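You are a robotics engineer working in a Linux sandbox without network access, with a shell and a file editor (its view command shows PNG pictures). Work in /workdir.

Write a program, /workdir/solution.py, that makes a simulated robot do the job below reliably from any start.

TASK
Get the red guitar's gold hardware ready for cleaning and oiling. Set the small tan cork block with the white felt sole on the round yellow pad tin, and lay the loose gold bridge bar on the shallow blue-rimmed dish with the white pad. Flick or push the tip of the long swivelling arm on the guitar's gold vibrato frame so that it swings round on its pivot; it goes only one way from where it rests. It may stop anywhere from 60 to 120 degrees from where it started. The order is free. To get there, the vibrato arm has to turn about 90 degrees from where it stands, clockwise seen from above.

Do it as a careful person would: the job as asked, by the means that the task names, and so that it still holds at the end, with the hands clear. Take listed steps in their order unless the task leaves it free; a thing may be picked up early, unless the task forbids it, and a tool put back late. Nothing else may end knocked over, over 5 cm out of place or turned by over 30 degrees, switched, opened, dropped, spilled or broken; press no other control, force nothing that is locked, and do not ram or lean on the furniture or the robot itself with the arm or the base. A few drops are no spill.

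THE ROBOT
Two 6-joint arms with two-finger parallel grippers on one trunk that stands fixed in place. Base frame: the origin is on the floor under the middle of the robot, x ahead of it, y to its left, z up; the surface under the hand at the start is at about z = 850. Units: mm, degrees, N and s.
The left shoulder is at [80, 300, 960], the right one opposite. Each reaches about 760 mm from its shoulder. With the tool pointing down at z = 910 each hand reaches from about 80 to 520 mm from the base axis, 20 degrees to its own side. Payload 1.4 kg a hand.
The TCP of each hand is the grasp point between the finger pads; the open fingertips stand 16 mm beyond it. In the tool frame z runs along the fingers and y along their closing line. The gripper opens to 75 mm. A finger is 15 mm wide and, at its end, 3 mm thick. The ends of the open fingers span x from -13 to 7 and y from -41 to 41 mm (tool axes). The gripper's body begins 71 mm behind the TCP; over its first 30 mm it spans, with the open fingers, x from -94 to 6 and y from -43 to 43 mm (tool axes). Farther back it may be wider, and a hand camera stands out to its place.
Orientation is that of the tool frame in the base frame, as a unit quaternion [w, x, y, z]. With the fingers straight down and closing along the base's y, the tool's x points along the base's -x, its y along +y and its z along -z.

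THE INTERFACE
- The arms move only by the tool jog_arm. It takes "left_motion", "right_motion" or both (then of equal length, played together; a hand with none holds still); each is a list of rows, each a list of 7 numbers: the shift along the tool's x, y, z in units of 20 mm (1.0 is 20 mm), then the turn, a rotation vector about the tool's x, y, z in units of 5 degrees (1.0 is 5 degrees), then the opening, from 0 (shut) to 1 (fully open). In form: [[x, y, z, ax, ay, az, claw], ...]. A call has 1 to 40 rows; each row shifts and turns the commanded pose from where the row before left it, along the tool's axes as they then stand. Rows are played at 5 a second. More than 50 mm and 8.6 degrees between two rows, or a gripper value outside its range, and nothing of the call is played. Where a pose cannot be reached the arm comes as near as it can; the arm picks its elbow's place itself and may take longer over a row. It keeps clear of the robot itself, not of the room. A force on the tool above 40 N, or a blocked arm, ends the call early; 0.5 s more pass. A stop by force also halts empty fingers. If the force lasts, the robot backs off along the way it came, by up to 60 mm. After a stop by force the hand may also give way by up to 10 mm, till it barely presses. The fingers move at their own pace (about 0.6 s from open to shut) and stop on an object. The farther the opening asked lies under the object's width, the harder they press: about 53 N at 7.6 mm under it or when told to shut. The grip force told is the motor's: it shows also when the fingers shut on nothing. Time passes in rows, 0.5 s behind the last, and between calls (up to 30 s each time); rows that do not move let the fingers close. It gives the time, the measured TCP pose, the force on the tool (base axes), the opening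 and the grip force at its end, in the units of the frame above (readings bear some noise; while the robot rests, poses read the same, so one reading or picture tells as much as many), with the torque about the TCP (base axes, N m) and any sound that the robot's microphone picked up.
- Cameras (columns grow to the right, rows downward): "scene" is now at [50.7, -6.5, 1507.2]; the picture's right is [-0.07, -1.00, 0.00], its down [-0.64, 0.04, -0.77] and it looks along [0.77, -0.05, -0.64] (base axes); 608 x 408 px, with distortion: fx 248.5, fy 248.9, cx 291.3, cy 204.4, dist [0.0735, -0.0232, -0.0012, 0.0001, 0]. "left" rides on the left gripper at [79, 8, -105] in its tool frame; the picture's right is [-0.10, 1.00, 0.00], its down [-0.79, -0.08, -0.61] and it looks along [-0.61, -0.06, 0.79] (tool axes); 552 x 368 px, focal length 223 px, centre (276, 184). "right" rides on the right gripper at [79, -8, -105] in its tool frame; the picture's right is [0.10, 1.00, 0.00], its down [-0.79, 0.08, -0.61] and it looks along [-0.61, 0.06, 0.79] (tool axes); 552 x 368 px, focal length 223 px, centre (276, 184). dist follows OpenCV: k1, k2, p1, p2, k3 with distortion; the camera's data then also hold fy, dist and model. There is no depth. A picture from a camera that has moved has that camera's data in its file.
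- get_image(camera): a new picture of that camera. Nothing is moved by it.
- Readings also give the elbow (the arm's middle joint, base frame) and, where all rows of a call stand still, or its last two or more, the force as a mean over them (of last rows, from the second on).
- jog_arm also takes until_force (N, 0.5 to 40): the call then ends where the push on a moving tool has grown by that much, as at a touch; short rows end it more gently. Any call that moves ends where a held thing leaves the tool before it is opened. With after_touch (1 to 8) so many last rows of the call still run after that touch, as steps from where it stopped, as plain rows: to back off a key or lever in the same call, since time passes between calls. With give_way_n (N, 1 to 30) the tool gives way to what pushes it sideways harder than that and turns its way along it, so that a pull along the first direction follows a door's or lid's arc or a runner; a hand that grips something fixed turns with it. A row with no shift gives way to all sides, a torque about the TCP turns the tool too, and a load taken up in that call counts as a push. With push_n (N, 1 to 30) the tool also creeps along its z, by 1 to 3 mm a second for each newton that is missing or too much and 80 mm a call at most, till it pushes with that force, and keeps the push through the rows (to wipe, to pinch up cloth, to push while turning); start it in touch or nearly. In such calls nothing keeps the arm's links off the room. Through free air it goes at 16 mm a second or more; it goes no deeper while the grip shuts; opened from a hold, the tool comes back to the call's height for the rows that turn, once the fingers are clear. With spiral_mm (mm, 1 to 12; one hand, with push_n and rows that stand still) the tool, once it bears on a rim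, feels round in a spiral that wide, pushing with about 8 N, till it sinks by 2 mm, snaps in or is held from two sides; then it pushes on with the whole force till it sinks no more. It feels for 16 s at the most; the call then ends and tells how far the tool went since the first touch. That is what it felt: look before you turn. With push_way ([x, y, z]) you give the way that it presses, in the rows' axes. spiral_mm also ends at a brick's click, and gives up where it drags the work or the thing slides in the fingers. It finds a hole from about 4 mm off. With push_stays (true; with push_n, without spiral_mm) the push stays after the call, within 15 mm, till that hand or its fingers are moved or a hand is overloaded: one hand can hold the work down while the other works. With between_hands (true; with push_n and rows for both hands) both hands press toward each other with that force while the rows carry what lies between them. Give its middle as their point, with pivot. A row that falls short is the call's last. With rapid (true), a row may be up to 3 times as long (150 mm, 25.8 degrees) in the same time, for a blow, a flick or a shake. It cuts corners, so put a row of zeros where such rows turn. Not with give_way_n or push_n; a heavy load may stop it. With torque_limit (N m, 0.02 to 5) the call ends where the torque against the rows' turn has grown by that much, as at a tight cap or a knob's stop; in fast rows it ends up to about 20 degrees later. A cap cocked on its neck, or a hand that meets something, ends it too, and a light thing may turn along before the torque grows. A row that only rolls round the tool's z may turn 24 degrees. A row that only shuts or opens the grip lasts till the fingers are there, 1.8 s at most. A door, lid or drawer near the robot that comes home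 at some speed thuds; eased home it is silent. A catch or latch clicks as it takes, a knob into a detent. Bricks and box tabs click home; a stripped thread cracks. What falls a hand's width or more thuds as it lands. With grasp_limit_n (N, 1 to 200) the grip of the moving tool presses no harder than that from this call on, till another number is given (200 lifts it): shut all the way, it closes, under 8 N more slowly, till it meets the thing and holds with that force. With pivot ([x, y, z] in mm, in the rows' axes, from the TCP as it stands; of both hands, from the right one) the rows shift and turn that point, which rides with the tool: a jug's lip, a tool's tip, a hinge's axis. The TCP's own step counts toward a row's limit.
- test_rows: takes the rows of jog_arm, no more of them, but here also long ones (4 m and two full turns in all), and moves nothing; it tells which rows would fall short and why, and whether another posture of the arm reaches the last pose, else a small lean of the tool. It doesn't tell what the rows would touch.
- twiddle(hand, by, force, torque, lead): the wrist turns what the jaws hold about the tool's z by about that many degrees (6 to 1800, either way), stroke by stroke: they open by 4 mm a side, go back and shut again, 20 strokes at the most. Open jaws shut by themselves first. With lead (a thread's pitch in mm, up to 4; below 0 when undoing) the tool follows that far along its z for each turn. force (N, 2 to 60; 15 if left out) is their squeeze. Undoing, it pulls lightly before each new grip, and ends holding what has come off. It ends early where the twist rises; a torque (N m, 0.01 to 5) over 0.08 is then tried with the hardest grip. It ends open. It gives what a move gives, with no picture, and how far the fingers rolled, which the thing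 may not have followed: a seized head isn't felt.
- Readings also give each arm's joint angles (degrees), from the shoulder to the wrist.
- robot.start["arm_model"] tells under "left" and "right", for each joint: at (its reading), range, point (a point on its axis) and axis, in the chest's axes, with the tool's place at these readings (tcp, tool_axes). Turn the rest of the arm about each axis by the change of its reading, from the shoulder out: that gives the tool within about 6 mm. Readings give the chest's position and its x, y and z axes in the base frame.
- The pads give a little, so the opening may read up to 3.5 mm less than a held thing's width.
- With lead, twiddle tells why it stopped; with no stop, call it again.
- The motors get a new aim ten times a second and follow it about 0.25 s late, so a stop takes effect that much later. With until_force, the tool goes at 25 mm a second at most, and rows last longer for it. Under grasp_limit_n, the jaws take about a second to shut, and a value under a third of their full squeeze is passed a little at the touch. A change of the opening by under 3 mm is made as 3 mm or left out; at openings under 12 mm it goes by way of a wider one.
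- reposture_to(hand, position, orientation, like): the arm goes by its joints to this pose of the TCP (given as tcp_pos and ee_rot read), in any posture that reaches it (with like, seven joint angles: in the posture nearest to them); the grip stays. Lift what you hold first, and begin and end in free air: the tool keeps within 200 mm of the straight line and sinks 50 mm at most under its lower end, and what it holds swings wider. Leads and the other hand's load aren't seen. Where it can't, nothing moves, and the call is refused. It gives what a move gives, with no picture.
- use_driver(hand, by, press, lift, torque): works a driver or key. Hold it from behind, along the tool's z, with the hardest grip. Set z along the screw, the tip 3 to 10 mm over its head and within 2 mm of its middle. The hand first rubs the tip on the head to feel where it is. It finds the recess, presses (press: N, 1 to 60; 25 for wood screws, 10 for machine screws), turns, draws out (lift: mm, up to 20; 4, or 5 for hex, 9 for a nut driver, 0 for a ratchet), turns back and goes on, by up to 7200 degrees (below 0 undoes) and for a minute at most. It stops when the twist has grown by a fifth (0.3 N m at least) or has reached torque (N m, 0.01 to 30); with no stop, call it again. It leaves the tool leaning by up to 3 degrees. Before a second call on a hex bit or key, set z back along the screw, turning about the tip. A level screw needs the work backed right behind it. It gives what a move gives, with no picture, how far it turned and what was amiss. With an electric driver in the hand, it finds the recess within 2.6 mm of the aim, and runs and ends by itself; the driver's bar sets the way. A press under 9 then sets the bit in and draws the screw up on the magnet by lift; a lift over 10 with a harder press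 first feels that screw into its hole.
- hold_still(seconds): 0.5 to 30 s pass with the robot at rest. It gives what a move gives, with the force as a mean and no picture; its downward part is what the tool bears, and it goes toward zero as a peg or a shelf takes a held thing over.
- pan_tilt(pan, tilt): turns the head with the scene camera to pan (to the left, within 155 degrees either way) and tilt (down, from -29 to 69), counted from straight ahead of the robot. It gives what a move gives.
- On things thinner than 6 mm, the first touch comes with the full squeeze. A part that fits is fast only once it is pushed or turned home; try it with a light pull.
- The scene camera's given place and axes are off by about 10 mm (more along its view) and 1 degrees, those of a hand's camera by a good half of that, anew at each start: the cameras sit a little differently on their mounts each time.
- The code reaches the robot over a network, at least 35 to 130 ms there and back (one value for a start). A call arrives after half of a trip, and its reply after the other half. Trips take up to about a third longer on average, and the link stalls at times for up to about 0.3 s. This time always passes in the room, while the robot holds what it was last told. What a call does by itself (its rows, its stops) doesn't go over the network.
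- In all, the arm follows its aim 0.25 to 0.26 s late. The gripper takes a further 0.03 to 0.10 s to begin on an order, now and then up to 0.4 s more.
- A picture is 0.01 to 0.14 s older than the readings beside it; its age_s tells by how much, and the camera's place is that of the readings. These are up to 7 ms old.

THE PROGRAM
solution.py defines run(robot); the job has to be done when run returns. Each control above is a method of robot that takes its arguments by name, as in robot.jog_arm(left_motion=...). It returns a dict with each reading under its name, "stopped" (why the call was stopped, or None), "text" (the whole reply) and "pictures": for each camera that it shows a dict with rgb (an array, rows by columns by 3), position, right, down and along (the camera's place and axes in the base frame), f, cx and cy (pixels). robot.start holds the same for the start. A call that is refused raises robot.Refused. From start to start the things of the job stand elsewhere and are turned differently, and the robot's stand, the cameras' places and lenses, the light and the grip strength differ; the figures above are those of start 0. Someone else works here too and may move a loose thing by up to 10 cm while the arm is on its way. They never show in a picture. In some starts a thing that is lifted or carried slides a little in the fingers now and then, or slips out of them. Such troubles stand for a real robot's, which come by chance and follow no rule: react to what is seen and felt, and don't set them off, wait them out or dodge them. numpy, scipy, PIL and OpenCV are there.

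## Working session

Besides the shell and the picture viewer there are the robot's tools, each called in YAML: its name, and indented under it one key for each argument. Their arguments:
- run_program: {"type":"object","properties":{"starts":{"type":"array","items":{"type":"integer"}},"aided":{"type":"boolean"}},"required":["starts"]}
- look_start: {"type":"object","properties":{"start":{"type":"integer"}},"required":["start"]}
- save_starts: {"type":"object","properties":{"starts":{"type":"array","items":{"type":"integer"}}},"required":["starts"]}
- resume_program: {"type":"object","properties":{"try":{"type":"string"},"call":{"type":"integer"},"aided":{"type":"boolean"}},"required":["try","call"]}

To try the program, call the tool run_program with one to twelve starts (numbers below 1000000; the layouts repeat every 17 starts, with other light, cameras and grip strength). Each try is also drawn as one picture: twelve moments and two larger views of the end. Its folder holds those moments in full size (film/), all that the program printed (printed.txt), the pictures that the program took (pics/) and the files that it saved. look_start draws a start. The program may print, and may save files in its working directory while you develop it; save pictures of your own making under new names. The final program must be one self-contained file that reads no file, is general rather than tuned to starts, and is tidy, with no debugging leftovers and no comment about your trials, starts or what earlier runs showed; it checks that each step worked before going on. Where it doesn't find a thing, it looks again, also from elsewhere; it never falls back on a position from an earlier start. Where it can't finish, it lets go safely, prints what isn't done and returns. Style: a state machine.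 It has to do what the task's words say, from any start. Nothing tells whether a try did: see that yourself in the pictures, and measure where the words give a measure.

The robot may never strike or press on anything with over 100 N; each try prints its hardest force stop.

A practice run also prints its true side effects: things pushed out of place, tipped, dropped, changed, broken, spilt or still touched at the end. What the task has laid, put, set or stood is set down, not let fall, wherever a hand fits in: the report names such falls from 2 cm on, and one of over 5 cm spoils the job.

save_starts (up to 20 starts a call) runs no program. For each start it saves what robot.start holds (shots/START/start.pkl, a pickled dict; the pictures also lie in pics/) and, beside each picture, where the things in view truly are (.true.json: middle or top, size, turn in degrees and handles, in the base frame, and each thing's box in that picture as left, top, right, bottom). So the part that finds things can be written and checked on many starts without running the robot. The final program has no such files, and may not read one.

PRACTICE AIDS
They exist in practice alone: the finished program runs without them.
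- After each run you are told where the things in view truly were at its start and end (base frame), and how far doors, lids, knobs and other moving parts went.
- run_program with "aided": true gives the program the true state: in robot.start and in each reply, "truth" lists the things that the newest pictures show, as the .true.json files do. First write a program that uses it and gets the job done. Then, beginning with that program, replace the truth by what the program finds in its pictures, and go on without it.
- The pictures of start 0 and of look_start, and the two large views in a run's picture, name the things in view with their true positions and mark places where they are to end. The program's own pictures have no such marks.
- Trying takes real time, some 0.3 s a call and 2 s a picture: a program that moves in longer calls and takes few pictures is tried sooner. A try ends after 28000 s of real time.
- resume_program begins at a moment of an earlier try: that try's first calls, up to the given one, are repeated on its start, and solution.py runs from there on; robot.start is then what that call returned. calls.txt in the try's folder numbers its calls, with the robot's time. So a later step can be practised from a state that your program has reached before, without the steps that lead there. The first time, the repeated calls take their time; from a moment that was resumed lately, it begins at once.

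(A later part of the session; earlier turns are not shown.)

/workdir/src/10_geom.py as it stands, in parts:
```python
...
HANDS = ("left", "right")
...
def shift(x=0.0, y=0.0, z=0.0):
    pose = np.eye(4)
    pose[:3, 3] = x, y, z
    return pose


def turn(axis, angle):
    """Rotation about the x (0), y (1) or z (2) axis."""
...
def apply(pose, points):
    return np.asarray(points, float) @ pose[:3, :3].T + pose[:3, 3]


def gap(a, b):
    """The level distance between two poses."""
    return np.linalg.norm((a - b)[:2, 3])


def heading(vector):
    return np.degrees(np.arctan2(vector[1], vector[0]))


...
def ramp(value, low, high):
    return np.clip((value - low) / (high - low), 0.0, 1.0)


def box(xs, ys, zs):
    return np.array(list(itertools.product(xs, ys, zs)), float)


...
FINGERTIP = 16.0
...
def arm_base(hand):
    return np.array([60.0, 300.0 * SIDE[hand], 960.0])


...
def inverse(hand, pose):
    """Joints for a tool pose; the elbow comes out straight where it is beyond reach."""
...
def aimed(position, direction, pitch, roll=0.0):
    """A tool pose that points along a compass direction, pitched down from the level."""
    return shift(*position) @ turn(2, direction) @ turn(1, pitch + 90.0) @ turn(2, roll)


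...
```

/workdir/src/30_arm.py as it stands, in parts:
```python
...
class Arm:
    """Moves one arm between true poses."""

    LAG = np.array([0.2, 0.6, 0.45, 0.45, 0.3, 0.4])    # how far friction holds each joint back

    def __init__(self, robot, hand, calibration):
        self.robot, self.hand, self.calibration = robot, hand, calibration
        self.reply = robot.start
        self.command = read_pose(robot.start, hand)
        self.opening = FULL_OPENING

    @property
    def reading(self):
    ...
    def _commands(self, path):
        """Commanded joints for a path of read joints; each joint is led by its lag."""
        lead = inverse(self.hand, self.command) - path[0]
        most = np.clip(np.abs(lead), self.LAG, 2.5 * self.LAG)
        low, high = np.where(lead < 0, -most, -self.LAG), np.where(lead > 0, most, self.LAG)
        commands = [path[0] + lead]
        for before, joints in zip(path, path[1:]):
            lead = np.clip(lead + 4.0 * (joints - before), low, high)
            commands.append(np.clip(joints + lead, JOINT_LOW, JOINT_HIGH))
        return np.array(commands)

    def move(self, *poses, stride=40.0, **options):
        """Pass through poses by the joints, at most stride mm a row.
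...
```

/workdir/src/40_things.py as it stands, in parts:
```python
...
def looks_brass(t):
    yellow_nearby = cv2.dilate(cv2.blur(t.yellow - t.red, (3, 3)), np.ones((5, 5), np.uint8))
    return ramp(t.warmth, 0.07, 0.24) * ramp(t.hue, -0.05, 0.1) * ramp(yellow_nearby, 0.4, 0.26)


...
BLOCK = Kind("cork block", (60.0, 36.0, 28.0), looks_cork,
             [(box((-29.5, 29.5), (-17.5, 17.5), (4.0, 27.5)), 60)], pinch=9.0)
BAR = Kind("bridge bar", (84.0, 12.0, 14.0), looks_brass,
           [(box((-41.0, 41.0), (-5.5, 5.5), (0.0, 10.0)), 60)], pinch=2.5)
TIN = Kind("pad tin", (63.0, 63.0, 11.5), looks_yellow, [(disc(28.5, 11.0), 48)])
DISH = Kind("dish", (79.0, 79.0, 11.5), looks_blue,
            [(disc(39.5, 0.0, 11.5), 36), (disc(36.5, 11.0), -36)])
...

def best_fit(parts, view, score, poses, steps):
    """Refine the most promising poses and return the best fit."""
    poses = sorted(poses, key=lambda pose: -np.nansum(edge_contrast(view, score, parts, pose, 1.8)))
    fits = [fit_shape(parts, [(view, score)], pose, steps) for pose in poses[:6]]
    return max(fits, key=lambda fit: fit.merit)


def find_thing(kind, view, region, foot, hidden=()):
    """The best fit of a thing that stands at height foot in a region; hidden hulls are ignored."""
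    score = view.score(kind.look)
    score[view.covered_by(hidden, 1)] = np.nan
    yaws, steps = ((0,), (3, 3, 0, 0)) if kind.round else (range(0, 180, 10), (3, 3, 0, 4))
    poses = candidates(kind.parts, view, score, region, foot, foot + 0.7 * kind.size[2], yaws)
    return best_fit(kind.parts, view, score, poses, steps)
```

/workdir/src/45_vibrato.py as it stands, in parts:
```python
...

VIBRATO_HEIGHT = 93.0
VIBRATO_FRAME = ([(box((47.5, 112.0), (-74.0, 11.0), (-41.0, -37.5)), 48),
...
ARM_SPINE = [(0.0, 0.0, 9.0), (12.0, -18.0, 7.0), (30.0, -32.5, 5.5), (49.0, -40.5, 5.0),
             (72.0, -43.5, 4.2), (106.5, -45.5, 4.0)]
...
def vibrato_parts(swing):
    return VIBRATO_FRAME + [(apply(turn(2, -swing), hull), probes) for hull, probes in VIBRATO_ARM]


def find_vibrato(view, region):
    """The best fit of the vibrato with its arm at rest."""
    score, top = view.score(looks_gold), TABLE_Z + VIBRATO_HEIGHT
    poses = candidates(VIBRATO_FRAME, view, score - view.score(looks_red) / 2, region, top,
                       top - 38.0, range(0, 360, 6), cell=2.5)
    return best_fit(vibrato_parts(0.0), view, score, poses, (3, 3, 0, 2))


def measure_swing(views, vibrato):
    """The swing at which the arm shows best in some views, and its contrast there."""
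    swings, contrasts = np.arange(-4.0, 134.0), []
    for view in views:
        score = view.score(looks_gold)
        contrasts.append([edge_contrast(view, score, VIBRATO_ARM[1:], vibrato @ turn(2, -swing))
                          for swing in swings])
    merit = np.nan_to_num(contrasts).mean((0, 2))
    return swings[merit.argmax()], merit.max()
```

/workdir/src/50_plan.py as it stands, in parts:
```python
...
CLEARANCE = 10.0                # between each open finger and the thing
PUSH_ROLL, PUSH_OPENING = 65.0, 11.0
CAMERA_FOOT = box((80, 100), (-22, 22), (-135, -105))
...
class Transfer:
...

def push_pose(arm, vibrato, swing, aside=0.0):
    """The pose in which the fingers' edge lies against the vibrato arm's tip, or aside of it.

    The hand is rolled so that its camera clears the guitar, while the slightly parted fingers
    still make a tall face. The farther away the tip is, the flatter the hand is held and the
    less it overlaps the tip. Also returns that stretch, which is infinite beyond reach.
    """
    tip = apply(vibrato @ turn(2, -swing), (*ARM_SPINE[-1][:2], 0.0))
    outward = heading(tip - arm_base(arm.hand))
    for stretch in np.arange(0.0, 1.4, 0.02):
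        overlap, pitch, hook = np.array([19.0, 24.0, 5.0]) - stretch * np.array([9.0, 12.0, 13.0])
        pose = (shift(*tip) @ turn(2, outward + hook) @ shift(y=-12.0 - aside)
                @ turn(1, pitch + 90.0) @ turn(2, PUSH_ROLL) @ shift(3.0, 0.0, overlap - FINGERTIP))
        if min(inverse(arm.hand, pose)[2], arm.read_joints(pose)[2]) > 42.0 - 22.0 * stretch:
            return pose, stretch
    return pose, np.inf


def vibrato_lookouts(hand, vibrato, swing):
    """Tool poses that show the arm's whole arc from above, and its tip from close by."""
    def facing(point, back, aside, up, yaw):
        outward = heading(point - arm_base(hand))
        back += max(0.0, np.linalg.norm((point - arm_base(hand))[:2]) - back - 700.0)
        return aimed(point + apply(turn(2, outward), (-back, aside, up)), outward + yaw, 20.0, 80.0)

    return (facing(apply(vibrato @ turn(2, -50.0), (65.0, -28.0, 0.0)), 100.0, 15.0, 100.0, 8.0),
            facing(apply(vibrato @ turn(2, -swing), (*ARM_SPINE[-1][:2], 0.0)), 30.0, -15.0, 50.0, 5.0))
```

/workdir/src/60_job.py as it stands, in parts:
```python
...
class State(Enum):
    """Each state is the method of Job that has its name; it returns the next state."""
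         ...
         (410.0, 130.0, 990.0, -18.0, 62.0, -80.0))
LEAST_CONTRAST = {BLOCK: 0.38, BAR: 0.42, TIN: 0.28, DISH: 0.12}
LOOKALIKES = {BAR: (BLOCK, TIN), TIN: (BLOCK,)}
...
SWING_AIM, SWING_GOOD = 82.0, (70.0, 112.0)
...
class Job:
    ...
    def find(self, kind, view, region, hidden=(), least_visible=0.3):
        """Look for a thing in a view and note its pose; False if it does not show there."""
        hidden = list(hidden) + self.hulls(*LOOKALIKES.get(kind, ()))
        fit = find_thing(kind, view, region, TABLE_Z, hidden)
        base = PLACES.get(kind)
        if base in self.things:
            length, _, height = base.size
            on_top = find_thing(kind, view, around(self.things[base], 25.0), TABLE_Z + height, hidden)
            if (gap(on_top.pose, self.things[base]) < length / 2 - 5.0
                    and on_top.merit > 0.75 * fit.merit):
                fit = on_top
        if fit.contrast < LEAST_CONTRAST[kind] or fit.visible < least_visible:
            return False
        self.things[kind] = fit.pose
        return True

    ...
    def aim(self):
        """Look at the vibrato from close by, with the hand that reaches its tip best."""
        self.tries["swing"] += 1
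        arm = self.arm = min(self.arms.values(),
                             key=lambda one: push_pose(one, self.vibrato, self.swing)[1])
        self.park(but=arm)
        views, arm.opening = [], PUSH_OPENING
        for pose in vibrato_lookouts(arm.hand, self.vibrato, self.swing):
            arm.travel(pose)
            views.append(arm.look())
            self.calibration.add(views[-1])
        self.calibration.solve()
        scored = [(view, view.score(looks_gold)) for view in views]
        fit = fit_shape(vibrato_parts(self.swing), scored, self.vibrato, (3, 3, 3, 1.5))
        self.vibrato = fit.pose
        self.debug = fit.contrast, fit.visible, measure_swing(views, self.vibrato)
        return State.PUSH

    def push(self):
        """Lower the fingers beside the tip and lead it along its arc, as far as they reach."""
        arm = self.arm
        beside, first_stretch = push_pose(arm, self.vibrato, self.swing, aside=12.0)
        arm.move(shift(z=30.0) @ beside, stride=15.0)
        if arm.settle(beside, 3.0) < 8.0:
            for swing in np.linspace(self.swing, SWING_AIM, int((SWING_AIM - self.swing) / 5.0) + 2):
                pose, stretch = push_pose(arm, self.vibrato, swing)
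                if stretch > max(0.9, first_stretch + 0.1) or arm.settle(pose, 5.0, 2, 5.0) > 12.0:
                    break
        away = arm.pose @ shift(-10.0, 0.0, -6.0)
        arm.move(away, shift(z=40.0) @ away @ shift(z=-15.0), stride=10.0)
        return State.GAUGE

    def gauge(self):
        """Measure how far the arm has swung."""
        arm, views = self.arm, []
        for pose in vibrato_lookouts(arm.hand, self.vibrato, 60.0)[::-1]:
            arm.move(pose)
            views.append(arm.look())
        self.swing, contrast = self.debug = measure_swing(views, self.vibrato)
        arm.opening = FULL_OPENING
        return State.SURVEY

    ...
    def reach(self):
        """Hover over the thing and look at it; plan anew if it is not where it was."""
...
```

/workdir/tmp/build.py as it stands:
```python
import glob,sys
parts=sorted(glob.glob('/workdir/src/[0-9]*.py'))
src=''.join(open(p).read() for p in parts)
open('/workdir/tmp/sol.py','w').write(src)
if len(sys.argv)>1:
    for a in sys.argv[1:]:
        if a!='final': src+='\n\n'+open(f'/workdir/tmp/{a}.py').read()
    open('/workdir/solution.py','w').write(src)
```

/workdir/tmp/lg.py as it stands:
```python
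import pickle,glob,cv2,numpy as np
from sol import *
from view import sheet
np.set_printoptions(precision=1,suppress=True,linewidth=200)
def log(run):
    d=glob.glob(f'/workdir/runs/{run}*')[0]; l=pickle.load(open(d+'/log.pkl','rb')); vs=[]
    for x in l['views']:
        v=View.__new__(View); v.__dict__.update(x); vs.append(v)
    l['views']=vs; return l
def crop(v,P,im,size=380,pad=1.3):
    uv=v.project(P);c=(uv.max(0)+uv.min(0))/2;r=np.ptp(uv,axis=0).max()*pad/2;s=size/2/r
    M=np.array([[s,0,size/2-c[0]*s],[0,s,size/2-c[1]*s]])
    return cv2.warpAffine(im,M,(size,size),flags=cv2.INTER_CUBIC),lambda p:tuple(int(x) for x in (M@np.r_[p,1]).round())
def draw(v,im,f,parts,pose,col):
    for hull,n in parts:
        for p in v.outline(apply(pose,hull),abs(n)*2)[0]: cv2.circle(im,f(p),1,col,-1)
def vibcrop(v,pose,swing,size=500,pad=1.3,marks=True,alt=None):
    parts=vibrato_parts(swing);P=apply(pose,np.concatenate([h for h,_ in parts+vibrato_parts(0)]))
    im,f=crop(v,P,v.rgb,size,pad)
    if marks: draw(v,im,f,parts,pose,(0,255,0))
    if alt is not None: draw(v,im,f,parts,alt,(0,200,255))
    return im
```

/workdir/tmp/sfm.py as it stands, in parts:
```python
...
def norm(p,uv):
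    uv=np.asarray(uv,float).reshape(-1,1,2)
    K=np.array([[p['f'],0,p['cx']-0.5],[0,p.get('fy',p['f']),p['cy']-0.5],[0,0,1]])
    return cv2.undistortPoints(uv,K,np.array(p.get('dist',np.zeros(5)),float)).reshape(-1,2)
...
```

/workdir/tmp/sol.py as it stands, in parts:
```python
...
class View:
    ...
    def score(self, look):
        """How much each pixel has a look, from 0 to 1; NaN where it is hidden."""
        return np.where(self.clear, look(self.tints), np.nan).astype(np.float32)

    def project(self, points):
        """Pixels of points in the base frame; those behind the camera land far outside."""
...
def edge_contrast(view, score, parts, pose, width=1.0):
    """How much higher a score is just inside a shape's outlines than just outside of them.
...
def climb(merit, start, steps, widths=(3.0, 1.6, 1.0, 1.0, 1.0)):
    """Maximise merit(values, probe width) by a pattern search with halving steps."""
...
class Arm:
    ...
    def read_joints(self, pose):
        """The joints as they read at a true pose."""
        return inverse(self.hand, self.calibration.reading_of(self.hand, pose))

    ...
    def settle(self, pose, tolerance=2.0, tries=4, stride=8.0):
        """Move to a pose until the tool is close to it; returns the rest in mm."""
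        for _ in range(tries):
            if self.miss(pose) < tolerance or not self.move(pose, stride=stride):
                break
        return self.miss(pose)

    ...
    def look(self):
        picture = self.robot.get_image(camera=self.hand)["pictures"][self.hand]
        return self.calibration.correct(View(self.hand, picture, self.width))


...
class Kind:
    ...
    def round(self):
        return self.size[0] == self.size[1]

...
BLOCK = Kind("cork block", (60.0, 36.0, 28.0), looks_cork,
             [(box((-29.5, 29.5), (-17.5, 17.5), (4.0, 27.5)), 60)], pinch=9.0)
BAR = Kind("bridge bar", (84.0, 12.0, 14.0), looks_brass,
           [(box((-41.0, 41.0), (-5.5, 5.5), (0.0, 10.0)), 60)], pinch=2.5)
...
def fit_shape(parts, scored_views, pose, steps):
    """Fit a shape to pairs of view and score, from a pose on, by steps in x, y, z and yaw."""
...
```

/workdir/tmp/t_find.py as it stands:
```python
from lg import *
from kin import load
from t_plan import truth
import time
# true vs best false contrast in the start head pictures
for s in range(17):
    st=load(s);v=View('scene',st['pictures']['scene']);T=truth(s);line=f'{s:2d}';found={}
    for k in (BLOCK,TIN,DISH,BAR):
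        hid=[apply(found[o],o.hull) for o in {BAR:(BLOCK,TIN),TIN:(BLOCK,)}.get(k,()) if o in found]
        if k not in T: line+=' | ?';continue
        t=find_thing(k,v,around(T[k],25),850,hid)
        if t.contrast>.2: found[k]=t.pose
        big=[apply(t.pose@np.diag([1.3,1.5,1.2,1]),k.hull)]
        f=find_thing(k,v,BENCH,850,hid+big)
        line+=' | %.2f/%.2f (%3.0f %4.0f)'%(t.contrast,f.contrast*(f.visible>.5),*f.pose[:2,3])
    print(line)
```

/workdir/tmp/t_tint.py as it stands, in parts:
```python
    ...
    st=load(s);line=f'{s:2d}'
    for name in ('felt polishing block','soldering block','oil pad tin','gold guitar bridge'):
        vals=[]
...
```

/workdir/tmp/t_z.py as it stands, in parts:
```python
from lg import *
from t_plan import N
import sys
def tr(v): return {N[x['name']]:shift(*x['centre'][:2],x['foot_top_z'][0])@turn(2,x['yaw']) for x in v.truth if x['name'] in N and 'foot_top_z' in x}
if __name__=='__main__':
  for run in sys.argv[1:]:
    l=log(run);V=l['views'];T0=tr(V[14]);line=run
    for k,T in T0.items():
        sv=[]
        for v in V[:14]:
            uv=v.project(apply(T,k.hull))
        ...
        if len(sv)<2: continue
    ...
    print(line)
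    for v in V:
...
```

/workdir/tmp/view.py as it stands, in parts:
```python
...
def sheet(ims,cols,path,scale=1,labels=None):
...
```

```bash
cd /workdir/tmp; python3 - <<'E'
from t_z import *
l=log('009_start0');V=l['views'];ims=[];sc=[]
for i in (28,29,30,31,32):
    v=V[i];T=tr(v)[BAR];print([ (x['centre'],x.get('tilt'),x['yaw']) for x in v.truth if x['name']=='gold guitar bridge'])
    P=apply(T,box((-50,50),(-50,50),(0,14)));ims.append(crop(v,P,v.rgb,250,1)[0])
    s,f=crop(v,P,np.dstack([(np.nan_to_num(v.score(looks_brass),nan=.3)*255).astype(np.uint8)]*3),250,1);draw(v,s,f,BAR.parts,T,(0,255,0));sc.append(s)
sheet(ims+sc,5,'a.png')
# block dims
from scipy.optimize import minimize
sets=[]
for run in ('008','009_start0','009_start3','009_start8'):
    V=log(run)['views'];sv=[];T=None
    last=[v for v in V if v.state=='GRASP' and BLOCK in tr(v) and gap(tr(v)[BLOCK],v.tool)<15][-1];T=tr(last)[BLOCK]
    for v in V:
        if v.camera!='scene' and BLOCK in tr(v) and gap(tr(v)[BLOCK],T)<1 and tr(v)[BLOCK][2,3]<851 and np.linalg.norm((v.pose-T)[:3,3])<300:
            uv=v.project(apply(T,BLOCK.hull))
            if uv.min()>3 and uv[:,0].max()<548 and uv[:,1].max()<364: sets.append(((v,v.score(looks_cork)),T))
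print(len(sets))
def parts(p):
    l,w,z0,z1,c=p;return [(np.r_[box((-l,l),(-w,w),(z0,z1-c)),box((-l+c,l-c),(-w+c,w-c),(z1,))],60)]
poses=[T@shift(z=-1.5) for _,T in sets];p=np.array([29,17,5,27.5,2.])
for it in range(3):
    poses=[fit_shape(parts(p),[sv],T,(2,2,0,2)).pose for (sv,_),T in zip(sets,poses)]
    p=climb(lambda q,w:np.mean([np.nanmean(edge_contrast(*sv,parts(q),T,w)) for (sv,_),T in zip(sets,poses)]),p,(1,1,1,1,1),(1.6,1,1))
    print(p,np.round([np.nanmean(edge_contrast(*sv,parts(p),T,1.3)) for (sv,_),T in zip(sets,poses)],2).tolist())
print(np.array([(a-T)[:2,3] for a,(_,T) in zip(poses,sets)]).T)
E
```

```text
[([488.0, 18.0, 856.0], 90, 41.0)]
[([488.0, 18.0, 856.0], 90, 41.0)]
[([488.0, 18.0, 856.0], 90, 41.0)]
[([470.0, 184.0, 881.0], 93, 59.0)]
[([479.0, 188.0, 867.0], 90, 59.0)]
21
[28.5 16.8  5.  24.8 -0.5] [0.7300000190734863, 0.7599999904632568, 0.7799999713897705, 0.7400000095367432, 0.8500000238418579, 0.8299999833106995, 0.800000011920929, 0.7900000214576721, 0.8399999737739563, 0.8999999761581421, 0.7900000214576721, 0.7900000214576721, 0.6899999976158142, 0.8100000023841858, 0.8100000023841858, 0.75, 0.8600000143051147, 0.7699999809265137, 0.75, 0.7699999809265137, 0.6600000262260437]
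[28.5 16.8  5.2 24.5 -0.5] [0.7200000286102295, 0.75, 0.7699999809265137, 0.7400000095367432, 0.8500000238418579, 0.8399999737739563, 0.8199999928474426, 0.8100000023841858, 0.8899999856948853, 0.9100000262260437, 0.7900000214576721, 0.800000011920929, 0.6899999976158142, 0.7900000214576721, 0.8100000023841858, 0.7799999713897705, 0.8700000047683716, 0.800000011920929, 0.7799999713897705, 0.800000011920929, 0.6899999976158142]
[28.5 16.8  5.2 24.5 -0.5] [0.7200000286102295, 0.75, 0.7699999809265137, 0.7400000095367432, 0.8500000238418579, 0.8399999737739563, 0.8199999928474426, 0.8100000023841858, 0.8299999833106995, 0.8999999761581421, 0.7900000214576721, 0.800000011920929, 0.6899999976158142, 0.7900000214576721, 0.800000011920929, 0.7799999713897705, 0.8700000047683716, 0.8100000023841858, 0.7900000214576721, 0.800000011920929, 0.6899999976158142]
[[-0.3 -0.4 -0.1 -2.  -0.4 -0.6  1.7  3.1  0.2  1.3 -1.5  0.3  1.5  0.9  1.5 -1.  -2.7 -2.6 -5.1 -3.7 -3.1]
 [-2.  -2.  -2.6 -4.6 -3.  -0.1  1.6  1.4  0.5  1.6 -1.9 -3.  -3.  -1.  -0.7  0.3 -2.1 -3.2 -1.3 -1.7 -3.3]]
```

View /workdir/tmp/a.png

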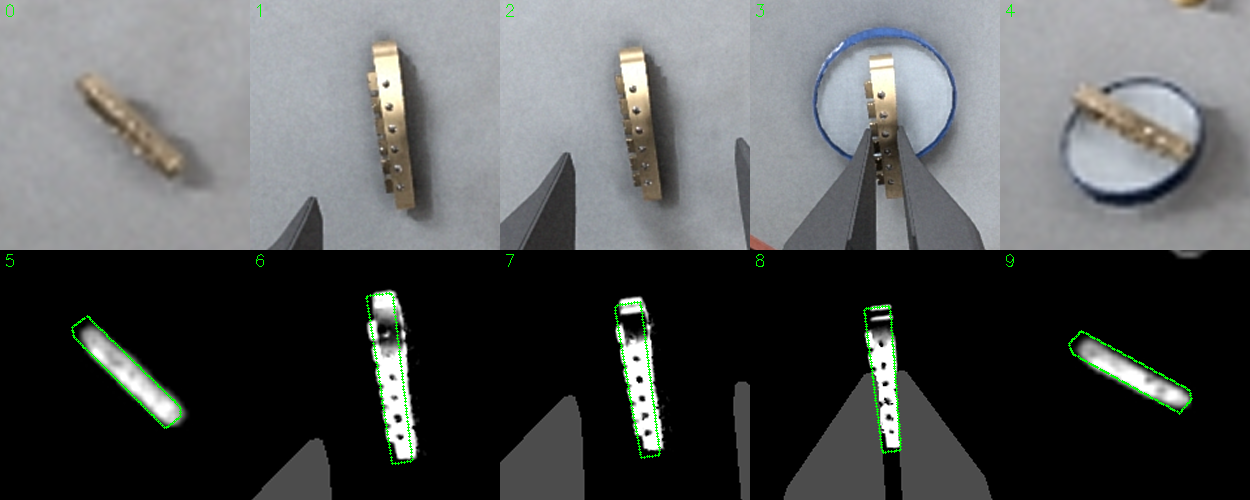

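```bash
cd /workdir && python3 - <<'E'
def sub(p,*pairs):
    p='/workdir/'+p; s=open(p).read()
    for a,b in pairs:
        assert s.count(a)==1,(p,a,s.count(a))
        s=s.replace(a,b)
    open(p,'w').write(s)
open('/workdir/tmp/ed.py','w').write('''def sub(p,*pairs):
    p='/workdir/'+p; s=open(p).read()
    for a,b in pairs:
        assert s.count(a)==1,(p,a,s.count(a))
        s=s.replace(a,b)
    open(p,'w').write(s)
def cut(p,a,b,new):
    p='/workdir/'+p; s=open(p).read(); i=s.index(a); j=len(s) if b is None else s.index(b,i)
    open(p,'w').write(s[:i]+new+s[j:])
''')
import sys; sys.path.insert(0,'/workdir/tmp')
from ed import *
sub('src/40_things.py',("box((-29.5, 29.5), (-17.5, 17.5), (4.0, 27.5))","box((-28.5, 28.5), (-16.8, 16.8), (4.5, 24.5))"),
 ("pinch=2.5","pinch=1.5"),("pinch=9.0","pinch=8.0"),("ramp(yellow_nearby, 0.4, 0.26)","ramp(yellow_nearby, 0.44, 0.3)"),
 ("return best_fit(kind.parts, view, score, poses, steps)","return best_fit(kind.parts, [(view, score)], poses, steps)"))
cut('src/40_things.py',"def best_fit(","def find_thing",'''def best_fit(parts, scored_views, poses, steps):
    """Refine the most promising poses and return the best fit."""
    def promise(pose):
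        return sum(np.nansum(edge_contrast(*scored, parts, pose, 1.8)) for scored in scored_views)

    poses = sorted(poses, key=promise, reverse=True)[:6]
    return max((fit_shape(parts, scored_views, pose, steps) for pose in poses),
               key=lambda fit: fit.merit)


''')
sub('src/45_vibrato.py',("VIBRATO_HEIGHT = 93.0","VIBRATO_HEIGHT = 90.0"),("best_fit(vibrato_parts(0.0), view, score, poses","best_fit(vibrato_parts(0.0), [(view, score)], poses"),
("def measure_swing(",'''def refit_vibrato(views, vibrato, swing):
    """The best fit of the vibrato to close views, from a rough pose."""
    scored = [(view, view.score(looks_gold)) for view in views]
    nudges = box(range(-16, 17, 4), range(-16, 17, 4), range(-8, 9, 4))
    return best_fit(vibrato_parts(swing), scored, [shift(*nudge) @ vibrato for nudge in nudges],
                    (2, 2, 2, 1))


def measure_swing('''))
sub('src/50_plan.py',("PUSH_ROLL, PUSH_OPENING = 65.0, 11.0","PUSH_OPENING = 4.0              # less than lets the vibrato arm's tip in"))
cut('src/50_plan.py',"def push_pose(","def vibrato_lookouts",'''def push_pose(arm, vibrato, swing, aside=0.0):
    """The pose in which the fingers' edge lies against the vibrato arm's tip, or aside of it.

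    The hand lies on its side, so that its camera clears the guitar. The farther away the tip
    is, the flatter the hand is held and the less it overlaps the tip. Also returns that
    stretch, which is infinite beyond reach.
    """
    tip = arm_tip(vibrato, swing)
    outward = heading(tip - arm_base(arm.hand))
    for stretch in np.arange(0.0, 1.4, 0.02):
        overlap, pitch, hook = np.array([23.0, 26.0, 7.0]) - stretch * np.array([11.0, 14.0, 14.0])
        pose = aimed(tip, outward + hook, pitch, 90.0) @ shift(-10.0 - aside, 0.0, overlap - FINGERTIP)
        if min(inverse(arm.hand, pose)[2], arm.read_joints(pose)[2]) > 42.0 - 22.0 * stretch:
            return pose, stretch
    return pose, np.inf


''')
sub('src/50_plan.py',("facing(apply(vibrato @ turn(2, -swing), (*ARM_SPINE[-1][:2], 0.0)), 30.0","facing(arm_tip(vibrato, swing), 30.0"))
sub('src/45_vibrato.py',("def find_vibrato(",'''def arm_tip(vibrato, swing):
    return apply(vibrato @ turn(2, -swing), (*ARM_SPINE[-1][:2], -2.0))


def find_vibrato('''))
sub('src/60_job.py',('''        scored = [(view, view.score(looks_gold)) for view in views]
        fit = fit_shape(vibrato_parts(self.swing), scored, self.vibrato, (3, 3, 3, 1.5))
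''','''        fit = refit_vibrato(views, self.vibrato, self.swing)
'''),('''        if arm.settle(beside, 3.0) < 8.0:
''','''        if arm.settle(beside, 3.0) < 8.0:
            arm.look()
'''),('''                    break
        away =''','''                    break
                if int(swing) % 15 < 5: arm.look()
        away ='''),
("if fit.contrast < LEAST_CONTRAST[kind] or fit.visible < least_visible:","if fit.contrast < LEAST_CONTRAST[kind][view.camera in HANDS] or fit.visible < least_visible:"),
("LEAST_CONTRAST = {BLOCK: 0.38, BAR: 0.42, TIN: 0.28, DISH: 0.12}","# Of a true find, in a picture of the head and in one of a hand.\nLEAST_CONTRAST = {BLOCK: (0.42, 0.35), BAR: (0.45, 0.32), TIN: (0.28, 0.24), DISH: (0.11, 0.18)}"))
E
cd tmp && python3 build.py hook && python3 t_find.py | cut -c1-120 && python3 - <<'E'
from lg import *
import time
for run in ('009_start0','009_start3','009_start8'):
    V=log(run)['views'];vs=V[16:18];t=time.time()
    for d in ((0,0,0),(-8,5,0),(12,-8,0)):
        f=refit_vibrato(vs,shift(*d)@vs[0].vib,0);print(f.pose[:3,3],round(heading(f.pose[:,0]),1),round(f.contrast,2),end=' | ')
    print(round(time.time()-t))
E
```

```text
 0 | 0.93/0.31 (615  209) | 0.37/0.13 (615  210) | 0.32/0.02 (556 -336) | 0.85/0.35 (630  211)
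 1 | 0.94/0.23 (510   13) | 0.84/0.07 (613  274) | 0.22/0.06 (307 -269) | 0.67/0.50 (622  285)
 2 | 0.91/0.25 (596  175) | 0.23/0.13 (602  174) | 0.36/0.05 (322 -536) | 0.72/0.28 (611  182)
 3 | 0.91/0.29 (536  149) | 0.67/0.15 (622  308) | 0.35/0.05 (311 -281) | 0.88/0.21 (440   58)
 4 | 0.91/0.25 (539 -180) | 0.86/0.03 (432  115) | 0.18/0.04 (329 -230) | 0.63/0.27 (442  150)
 5 | 0.93/0.37 (608  202) | 0.85/0.11 (605  203) | 0.33/0.03 (300 -353) | 0.85/0.43 (619  204)
 6 | 0.77/0.30 (580  200) | 0.00/0.12 (589  198) | 0.41/0.04 (302 -334) | 0.81/0.35 (599  193)
 7 | 0.85/0.32 (618  185) | 0.78/0.11 (619  184) | 0.34/0.01 (509 -458) | 0.91/0.37 (633  188)
 8 | 0.88/0.36 (369  148) | 0.90/0.25 (643 -178) | 0.23/0.06 (621 -468) | 0.81/0.42 (594 -222)
 9 | 0.92/0.20 (357  138) | 0.85/0.06 (399  149) | 0.32/0.06 (302 -211) | 0.18/0.22 (399  124)
10 | 0.87/0.23 (468   52) | 0.39/0.13 (564  209) | 0.26/0.02 (338  510) | 0.67/0.29 (604 -338)
11 | 0.93/0.31 (512   17) | 0.59/0.15 (589  304) | 0.36/0.02 (298 -531) | 0.90/0.42 (618 -322)
12 | 0.92/0.22 (442  109) | 0.80/0.08 (392  -21) | 0.21/0.05 (436 -489) | 0.68/0.50 (604  263)
13 | 0.90/0.32 (460  -20) | 0.76/0.16 (613  193) | 0.36/0.04 (602  424) | 0.81/0.19 (627  196)
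14 | 0.93/0.26 (608  296) | 0.87/0.07 (618  332) | 0.14/0.05 (321 -227) | 0.83/0.60 (628  301)
15 | 0.90/0.29 (466  -84) | 0.90/0.04 (411  136) | 0.12/0.03 (305 -223) | 0.70/0.25 (415  150)
16 | 0.89/0.30 (591  302) | 0.40/0.09 (585  307) | 0.21/0.11 (626 -474) | 0.85/0.45 (604  309)
[855.4   7.  935.8] -112.4 0.54 | [855.4   6.9 935.8] -112.4 0.54 | [855.4   7.  935.8] -112.4 0.54 | 8
[856.  106.7 937.5] -112.4 0.48 | [855.  107.7 938. ] -111.9 0.48 | [856.  106.7 937.5] -112.4 0.48 | 7
[851.9 208.5 938.2] -111.8 0.5 | [852.2 208.4 938.1] -111.9 0.5 | [851.9 208.5 938.2] -111.8 0.5 | 7
```

run_program:
  starts: [2,1,4]
  aided: true

```text
start 2: the program ran to its end; ended at 226 s after 164 calls; force stops 0; side effects: none; picture: runs/010_start2/film.png
truly, at the start (base frame, mm): felt polishing block middle [454.0, -133.0, 864.0], turned 45.0 degrees; oil pad tin middle [531.0, -282.0, 856.0], turned 25.0 degrees; gold guitar bridge middle [463.0, -35.0, 857.0], turned -37.0 degrees; alcohol pad dish middle [453.0, 232.0, 856.0], turned -94.0 degrees; vibrato arm middle [813.0, -21.0, 942.0], turned to 0.0 degrees (shut 0.0, open 130.0); guitar pick middle [448.0, -450.0, 851.0], turned -90.0 degrees; guitar pick middle [596.0, -321.0, 851.0], turned 40.0 degrees; gold control knob middle [400.0, -70.0, 857.0], turned -90.0 degrees; gold control knob middle [635.0, 280.0, 857.0], turned -90.0 degrees; gold control knob middle [598.0, 172.0, 857.0], turned -90.0 degrees; gold control knob middle [620.0, 210.0, 857.0], turned -90.0 degrees; soldering block middle [620.0, -485.0, 859.0], turned -90.0 degrees; tone link middle [747.0, 148.0, 905.0]; neck tone pot middle [762.0, 177.0, 914.0], turned -118.0 degrees; meter key middle [742.0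, 508.0, 875.0], slid to -0.0 (shut 0.0, open 2.0); gauss meter middle [774.0, 515.0, 863.0], turned -78.0 degrees
truly, at the end (base frame, mm): felt polishing block middle [530.0, -284.0, 875.0], turned 15.0 degrees; oil pad tin middle [531.0, -282.0, 856.0], turned 25.0 degrees; gold guitar bridge middle [453.0, 233.0, 868.0], turned 0.0 degrees; alcohol pad dish middle [453.0, 232.0, 856.0], turned -94.0 degrees; vibrato arm middle [822.0, 43.0, 942.0], turned to 81.2 degrees (shut 0.0, open 130.0); guitar pick middle [448.0, -450.0, 851.0], turned -90.0 degrees; felt oil dauber middle [610.0, 430.0, 877.0], turned -55.0 degrees; guitar pick middle [596.0, -321.0, 851.0], turned 40.0 degrees; soldering block middle [620.0, -485.0, 859.0], turned -90.0 degrees; gold control knob middle [635.0, 280.0, 857.0], turned -90.0 degrees; gold control knob middle [400.0, -70.0, 857.0], turned -90.0 degrees; gold control knob middle [620.0, 210.0, 857.0], turned -90.0 degrees; guitar pick middle [692.0, -379.0, 853.0], turned 110.0 degrees; gold control knob middle [598.0, 172.0, 857.0], turned -90.0 degrees; brass wool tip cleaner middle [650.0, -670.0, 863.0], turned -90.0 degrees; guitar pick middle [750.0, -397.0, 853.0], turned -15.0 degrees
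truly, parts that move: vibrato arm turns from 0 (shut) to 130 (open) degrees: 0 at the start, 0 to 81.2 on the way, 81.2 at the end; meter key slides from 0 (shut) to 2 (open) mm: -0 at the start, -0 to -0 on the way, -0 at the end; neck tone pot shaft turns from 0 (shut) to 300 (open) degrees: 95 at the start, 95 to 95 on the way, 95 at the end; bridge tone pot shaft turns from 0 (shut) to 300 (open) degrees: 205 at the start, 205 to 205 on the way, 205 at the end; vibrato rocker turns from -2 (shut) to 12 (open) degrees: -0 at the start, -0 to 1.3 on the way, 0.2 at the end; bridge volume pot shaft turns from 0 (shut) to 300 (open) degrees: 260 at the start, 260 to 260 on the way, 260 at the end
CaSuChAiPuGaSuChAiPuGaSuChAiPuGaSuChReGrCaPlSuChReGrCaPlSuChFi t 226.2 swing 84

start 1: the program ran to its end; ended at 197 s after 162 calls; force stops 0; side effects: none; picture: runs/010_start1/film.png
truly, at the start (base frame, mm): felt polishing block middle [421.0, -51.0, 864.0], turned -72.0 degrees; oil pad tin middle [501.0, -198.0, 856.0], turned 3.0 degrees; gold guitar bridge middle [508.0, 7.0, 857.0], turned -17.0 degrees; alcohol pad dish middle [447.0, 292.0, 856.0], turned 114.0 degrees; vibrato arm middle [813.0, 79.0, 942.0], turned to 0.0 degrees (shut 0.0, open 130.0); guitar pick middle [448.0, -350.0, 851.0], turned -90.0 degrees; gold control knob middle [598.0, 272.0, 857.0], turned -90.0 degrees; guitar pick middle [596.0, -221.0, 851.0], turned 40.0 degrees; gold control knob middle [620.0, 310.0, 857.0], turned -90.0 degrees; soldering block middle [620.0, -385.0, 859.0], turned -90.0 degrees; gold control knob middle [400.0, 30.0, 857.0], turned -90.0 degrees; guitar pick middle [692.0, -279.0, 853.0], turned 110.0 degrees; felt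 oil dauber middle [610.0, 530.0, 877.0], turned -55.0 degrees; tone link middle [747.0, 248.0, 905.0]; guitar pick middle [750.0, -297.0, 853.0], turned -15.0 degrees; neck tone pot middle [762.0, 277.0, 914.0], turned -118.0 degrees
truly, at the end (base frame, mm): felt polishing block middle [505.0, -197.0, 875.0], turned -90.0 degrees; oil pad tin middle [501.0, -198.0, 856.0], turned 3.0 degrees; gold guitar bridge middle [445.0, 293.0, 868.0], turned 15.0 degrees; alcohol pad dish middle [447.0, 292.0, 856.0], turned 114.0 degrees; vibrato arm middle [823.0, 144.0, 942.0], turned to 82.9 degrees (shut 0.0, open 130.0); guitar pick middle [448.0, -350.0, 851.0], turned -90.0 degrees; soldering block middle [620.0, -385.0, 859.0], turned -90.0 degrees; felt oil dauber middle [610.0, 530.0, 877.0], turned -55.0 degrees; gold control knob middle [598.0, 272.0, 857.0], turned -90.0 degrees; gold control knob middle [635.0, 380.0, 857.0], turned -90.0 degrees; gold control knob middle [620.0, 310.0, 857.0], turned -90.0 degrees; guitar pick middle [596.0, -221.0, 851.0], turned 40.0 degrees; brass wool tip cleaner middle [650.0, -570.0, 863.0], turned -90.0 degrees; guitar pick middle [692.0, -279.0, 853.0], turned 110.0 degrees; gold control knob middle [400.0, 30.0, 857.0], turned -90.0 degrees; soldering iron middle [719.0, -470.0, 898.0], turned 180.0 degrees
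truly, parts that move: vibrato arm turns from 0 (shut) to 130 (open) degrees: 0 at the start, 0 to 82.9 on the way, 82.9 at the end; bridge tone pot shaft turns from 0 (shut) to 300 (open) degrees: 205 at the start, 205 to 205 on the way, 205 at the end; vibrato rocker turns from -2 (shut) to 12 (open) degrees: -0 at the start, -0.1 to 0.4 on the way, 0.2 at the end; bridge volume pot shaft turns from 0 (shut) to 300 (open) degrees: 260 at the start, 260 to 260 on the way, 260 at the end; neck tone pot shaft turns from 0 (shut) to 300 (open) degrees: 95 at the start, 95 to 95 on the way, 95 at the end
CaSuChAiPuGaSuChAiPuGaSuChReGrCaPlSuChReGrCaPlSuChFi t 197.1 swing 85

start 4: the program ran to its end; ended at 168 s after 126 calls; force stops 0; side effects: none; picture: runs/010_start4/film.png
truly, at the start (base frame, mm): felt polishing block middle [446.0, -44.0, 864.0], turned 104.0 degrees; oil pad tin middle [521.0, -170.0, 856.0], turned 31.0 degrees; gold guitar bridge middle [469.0, 180.0, 857.0], turned -77.0 degrees; alcohol pad dish middle [522.0, 290.0, 856.0], turned 98.0 degrees; vibrato arm middle [813.0, 179.0, 942.0], turned to 0.0 degrees (shut 0.0, open 130.0); guitar pick middle [448.0, -250.0, 851.0], turned -90.0 degrees; gold control knob middle [400.0, 130.0, 857.0], turned -90.0 degrees; gold control knob middle [598.0, 372.0, 857.0], turned -90.0 degrees; soldering block middle [620.0, -285.0, 859.0], turned -90.0 degrees; guitar pick middle [596.0, -121.0, 851.0], turned 40.0 degrees; guitar pick middle [692.0, -179.0, 853.0], turned 110.0 degrees; soldering iron middle [719.0, -370.0, 898.0], turned 180.0 degrees; tone link middle [747.0, 348.0, 905.0]; iron stand middle [745.0, -370.0, 878.0], turned -90.0 degrees; copper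 earth claw middle [595.0, -605.0, 854.0], turned -65.0 degrees; guitar pick middle [750.0, -197.0, 853.0], turned -15.0 degrees
truly, at the end (base frame, mm): felt polishing block middle [523.0, -168.0, 875.0], turned 90.0 degrees; oil pad tin middle [521.0, -170.0, 856.0], turned 31.0 degrees; gold guitar bridge middle [526.0, 291.0, 868.0], turned -45.0 degrees; alcohol pad dish middle [522.0, 290.0, 856.0], turned 98.0 degrees; vibrato arm middle [824.0, 245.0, 942.0], turned to 84.1 degrees (shut 0.0, open 130.0); guitar pick middle [448.0, -250.0, 851.0], turned -90.0 degrees; gold control knob middle [598.0, 372.0, 857.0], turned -90.0 degrees; gold control knob middle [620.0, 410.0, 857.0], turned -90.0 degrees; gold control knob middle [400.0, 130.0, 857.0], turned -90.0 degrees; gold control knob middle [635.0, 480.0, 857.0], turned -90.0 degrees; soldering block middle [620.0, -285.0, 859.0], turned -90.0 degrees; brass wool tip cleaner middle [650.0, -470.0, 863.0], turned -90.0 degrees; copper earth claw middle [595.0, -605.0, 854.0], turned -65.0 degrees; felt oil dauber middle [610.0, 630.0, 877.0], turned -55.0 degrees; copper earth claw middle [655.0, -600.0, 854.0], turned 70.0 degrees; copper earth claw middle [625.0, -660.0, 854.0], turned -140.0 degrees
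truly, parts that move: vibrato arm turns from 0 (shut) to 130 (open) degrees: 0 at the start, 0 to 84.1 on the way, 84.1 at the end; vibrato rocker turns from -2 (shut) to 12 (open) degrees: -0 at the start, -0.1 to 0.5 on the way, 0.2 at the end; bridge volume pot shaft turns from 0 (shut) to 300 (open) degrees: 260 at the start, 260 to 260 on the way, 260 at the end; bridge tone pot shaft turns from 0 (shut) to 300 (open) degrees: 205 at the start, 205 to 205 on the way, 205 at the end
CaSuChAiPuGaSuChReGrCaPlSuChReGrCaPlSuChFi t 168.2 swing 85
```

```bash
cd /workdir; for s in 2 1 4; do echo == $s; awk '/^PUSH/{p=1} /^GAUGE/{p=0} p&&/settle/{printf "%s ", $0} /^  vib/{print ""; print}' runs/010_start$s/log.txt | sed 's/  settle//g; s/np.float[0-9]*//g; s/  */ /g' | cut -c1-330; done; cd tmp; python3 - <<'E'
from lg import *
ims=[];lab=[]
for run in ('010_start2','010_start1','010_start4'):
    V=log(run)['views'];P=[v for v in V if v.state=='PUSH'][:5]
    for v in P:
        now=[x['now'] for x in v.truth if x['name']=='vibrato arm'];now=now[0] if now else 0
        im,f=crop(v,apply(v.tool,box((-25,35),(-30,30),(10,))),v.rgb,260,1)
        cv2.circle(im,f(v.project(arm_tip(v.vib,now))),3,(0,255,0),-1);cv2.circle(im,f(v.project(apply(v.tool,(6.5,0,16)))),3,(255,0,255),-1)
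        ims.append(im);lab.append('%s %.0f %s'%(run[9:],now,apply(np.linalg.inv(v.tool),arm_tip(v.vib,now)).round()))
    while len(ims)%5: ims.append(im*0);lab.append('')
sheet(ims,5,'a.png',labels=lab)
E
```

```text
== 2

 vib [855.7 5.7 936.9] -113 swing 0.0 ((0.542711064678982), (1.0), ((-1.0), (0.38163137))) [0.0]
 [-0.1 -0.3 0.1] [ 0.2 -0.4 -2.6] [-1.4 -1.5 -7.2] [-0.6 -2.8 -5.9] [-1.4 -2.5 -6.2] [-2.4 -0.2 -7.5] [-1.6 -4.2 -7.2] [-2.7 -0.5 -8.5] [ -3.6 0.8 -10.6] [ -2.8 0.7 -11.7] 
 vib [855.7 5.7 936.9] -113 swing 20.0 ((20.0), (0.21732308)) [23.6]

 vib [856.7 7.6 935.5] -112 swing 20.0 ((0.4795411866286705), (1.0), ((22.0), (0.24087453))) [23.6]
 [-0.1 0.3 -2.5] [-0.6 0.3 -3.3] [0.3 0.3 4.9] [ 0.3 -0. -0.2] [-0. -0.5 -1.8] [-0.9 -0.2 -1. ] [ 1.2 -1. 1.4] [1. 0.2 1.9] [ 1. -1. 4.2] [ 0.1 -0.3 -2.9] 
 vib [856.7 7.6 935.5] -112 swing 59.0 ((59.0), (0.30889666)) [58.9]

 vib [855. 6.7 937.2] -113 swing 59.0 ((0.43403174959380053), (1.0), ((59.0), (0.26311493))) [58.9]
 [-0. 0.6 -0.3] [-0.5 -0. -3.6] [-0.8 -0.8 -3.4] [-0.1 0.5 -3.3] [-0.7 0.1 -0.7] [-1.2 -1.1 -1. ] [-0.5 -0.4 -1.3] 
 vib [855. 6.7 937.2] -113 swing 84.0 ((84.0), (0.15920642)) [81.2]
== 1

 vib [855.4 107.5 938.9] -112 swing 0.0 ((0.46400447634090536), (1.0), ((-1.0), (0.3012724))) [0.0]
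 [ 0.5 0.5 -0.8] [-1. -1.1 -3.8] [-1.5 -1.2 -4.2] [-2.2 -2.7 -2.6] [-1.6 -3.9 -1.8] [-2.4 -5.7 -2.6] [-0.4 7. -7.9] [-0.6 -1. -3. ] [-0.1 0.6 -0.7] [-0.3 0.8 -2.1] [-0.3 0. -2.1] [0.2 0.6 2.4] [-0.8 1.3 0.2] [ 0.6 -0.5 3.2] [ 0.8 -0.7 2. ] [ 0.2 1.2 -0. ] [-0.3 -0.3 -3. ] [1. 0.4 1.7] [ 0.1 -0.8 1.7] 
 vib [855.4 107.5 938.9] -112 swing 16.0 ((16.0), (0.2194746)) [16.0]

 vib [854.6 107.7 939.9] -112 swing 16.0 ((0.38862502978043856), (1.0), ((16.0), (0.24407594))) [16.0]
 [-0. -0.4 2.8] [ 0.4 -0. -0.4] [-1.2 -1.2 -7.9] [-1.8 -2.1 -3. ] [-0.8 -1.8 -2.9] [-0.1 2.5 -2.9] [-0.7 0.6 -0.6] [-0.7 1.4 -2.8] [-1.2 0.4 -3.7] [-0.8 0.1 -3. ] [0.6 2.3 0.4] [-0.9 -2.3 0.4] [ 0.1 -0.1 -0.9] [ 0. -0.3 -1.5] [ 0.8 -1. 0.2] [ 0.1 0.3 -0. ] 
 vib [854.6 107.7 939.9] -112 swing 85.0 ((85.0), (0.210361)) [82.9]
== 4

 vib [855.9 208.8 936.5] -112 swing 0.0 ((0.41364416173986485), (1.0), ((-1.0), (0.2658103))) [0.0]
 [0.3 1. 2.4] [ 1.2 -2.9 3. ] [-0.3 -2.4 1.1] [-1.3 -3.5 -5. ] [-1.4 -5.8 -4.5] [-2.5 -7.7 -5.3] [-0. 3.9 -2.6] [-1.1 0.2 -0.7] [-1.6 -0.2 -2.7] [-0.5 0.8 2.2] [-0. -1.1 0.3] [-0.7 -0.5 -1.4] [-0.6 0.7 -1.9] [-0.6 -1.7 -2. ] [ 0.4 -0. 1.2] [-0.5 -0.8 2. ] [ 1.1 -0.4 1.7] [ 0.1 -0.6 3.5] [ 1. -2.6 -2.6] 
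 vib [855.9 208.8 936.5] -112 swing 85.0 ((85.0), (0.24624953)) [84.1]
```

View /workdir/tmp/a.png

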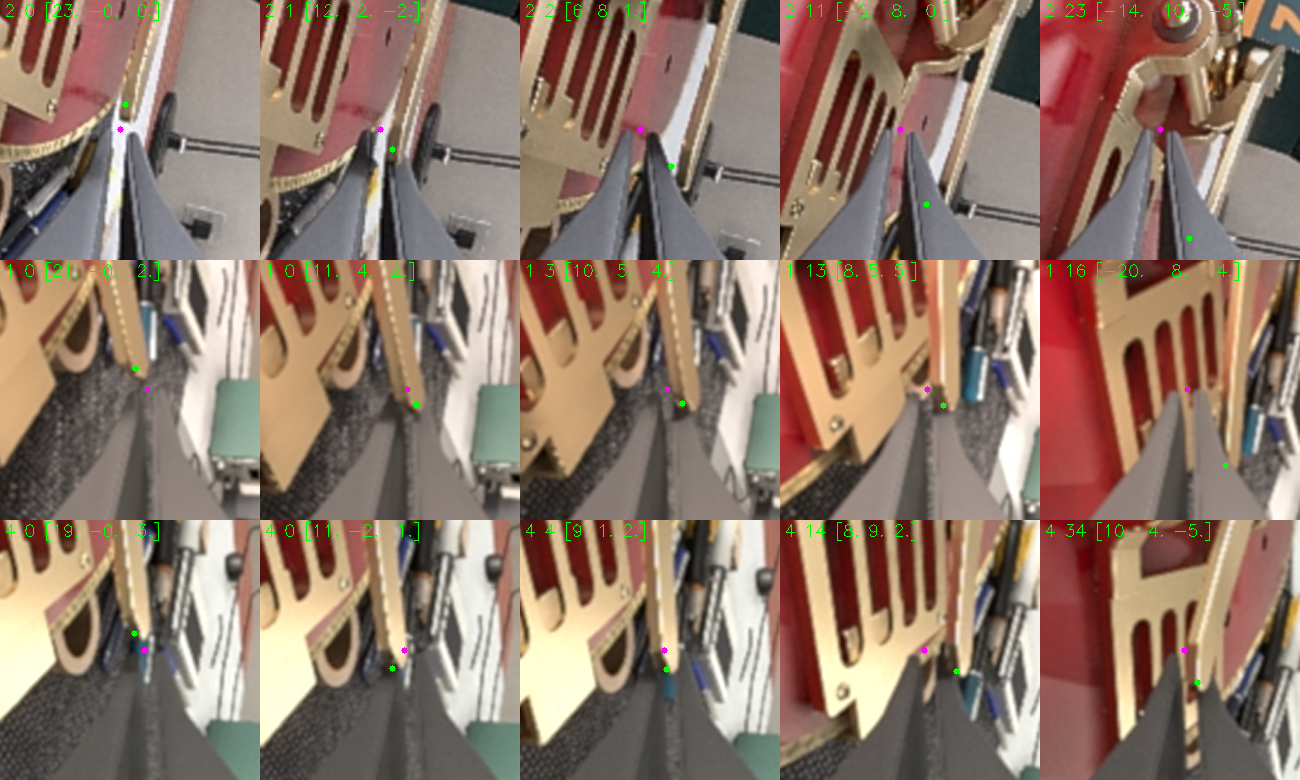

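```bash
cd /workdir/tmp && python3 - <<'E'
from ed import *
sub('src/30_arm.py',('''    LAG = np.array([0.2, 0.6, 0.45, 0.45, 0.3, 0.4])    # how far friction holds each joint back
''','''    LAG = np.array([0.2, 0.65, 0.45, 0.45, 0.3, 0.4])   # how far friction holds each joint back
    MOST_LEAD = np.array([1.2, 1.5, 1.2, 1.5, 3.0, 1.0])
'''),("np.clip(np.abs(lead), self.LAG, 2.5 * self.LAG)","np.clip(np.abs(lead), self.LAG, self.MOST_LEAD)"))
sub('src/50_plan.py',("np.array([11.0, 14.0, 14.0])","np.array([9.0, 14.0, 14.0])"),("42.0 - 22.0 * stretch","42.0 - 24.0 * stretch"))
sub('src/45_vibrato.py',("(*ARM_SPINE[-1][:2], -2.0)","(*ARM_SPINE[-1][:2], -1.0)"))
cut('src/60_job.py',"    def push(self):","    def gauge(",'''    def push(self):
        """Lower the fingers beside the tip and lead it along its arc, as far as they reach."""
        arm = self.arm
        beside, first_stretch = push_pose(arm, self.vibrato, self.swing, aside=14.0)
        arm.move(shift(z=30.0) @ beside, shift(z=-3.0) @ beside, stride=10.0)
        if arm.settle(beside @ shift(9.0), 2.0) < 6.0:
            arm.look()
            for swing in np.linspace(self.swing, SWING_AIM, int((SWING_AIM - self.swing) / 4.0) + 2):
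                pose, stretch = push_pose(arm, self.vibrato, swing)
                if stretch > max(0.9, first_stretch + 0.1) or arm.settle(pose, 3.0, 3, 4.0) > 8.0:
                    break
                if int(swing) % 16 < 4: arm.look()
        away = arm.pose @ shift(-10.0, 0.0, -6.0)
        arm.move(away, away @ shift(z=-28.0), shift(z=30.0) @ away @ shift(z=-28.0), stride=10.0)
        return State.GAUGE

''')
E
python3 build.py hook; cat > st.sh <<'E'
for d in "$@"; do echo == $d; awk '/^PUSH/{p=1;n=0} /^GAUGE/{p=0} p&&/^   mv/{n++} p&&/settle/{printf "%s ", $0} /^  vib/{if(n){print " n=" n; print; n=0}}' /workdir/runs/$d/log.txt | sed 's/  settle//g; s/np.float[0-9]*//g; s/  */ /g; s/\(\.[0-9][0-9]\)[0-9]*/\1/g; s/\.[0-9]*\( \|\]\)/\1/g' | cut -c1-330; done
E
```

```text
(no output)
```

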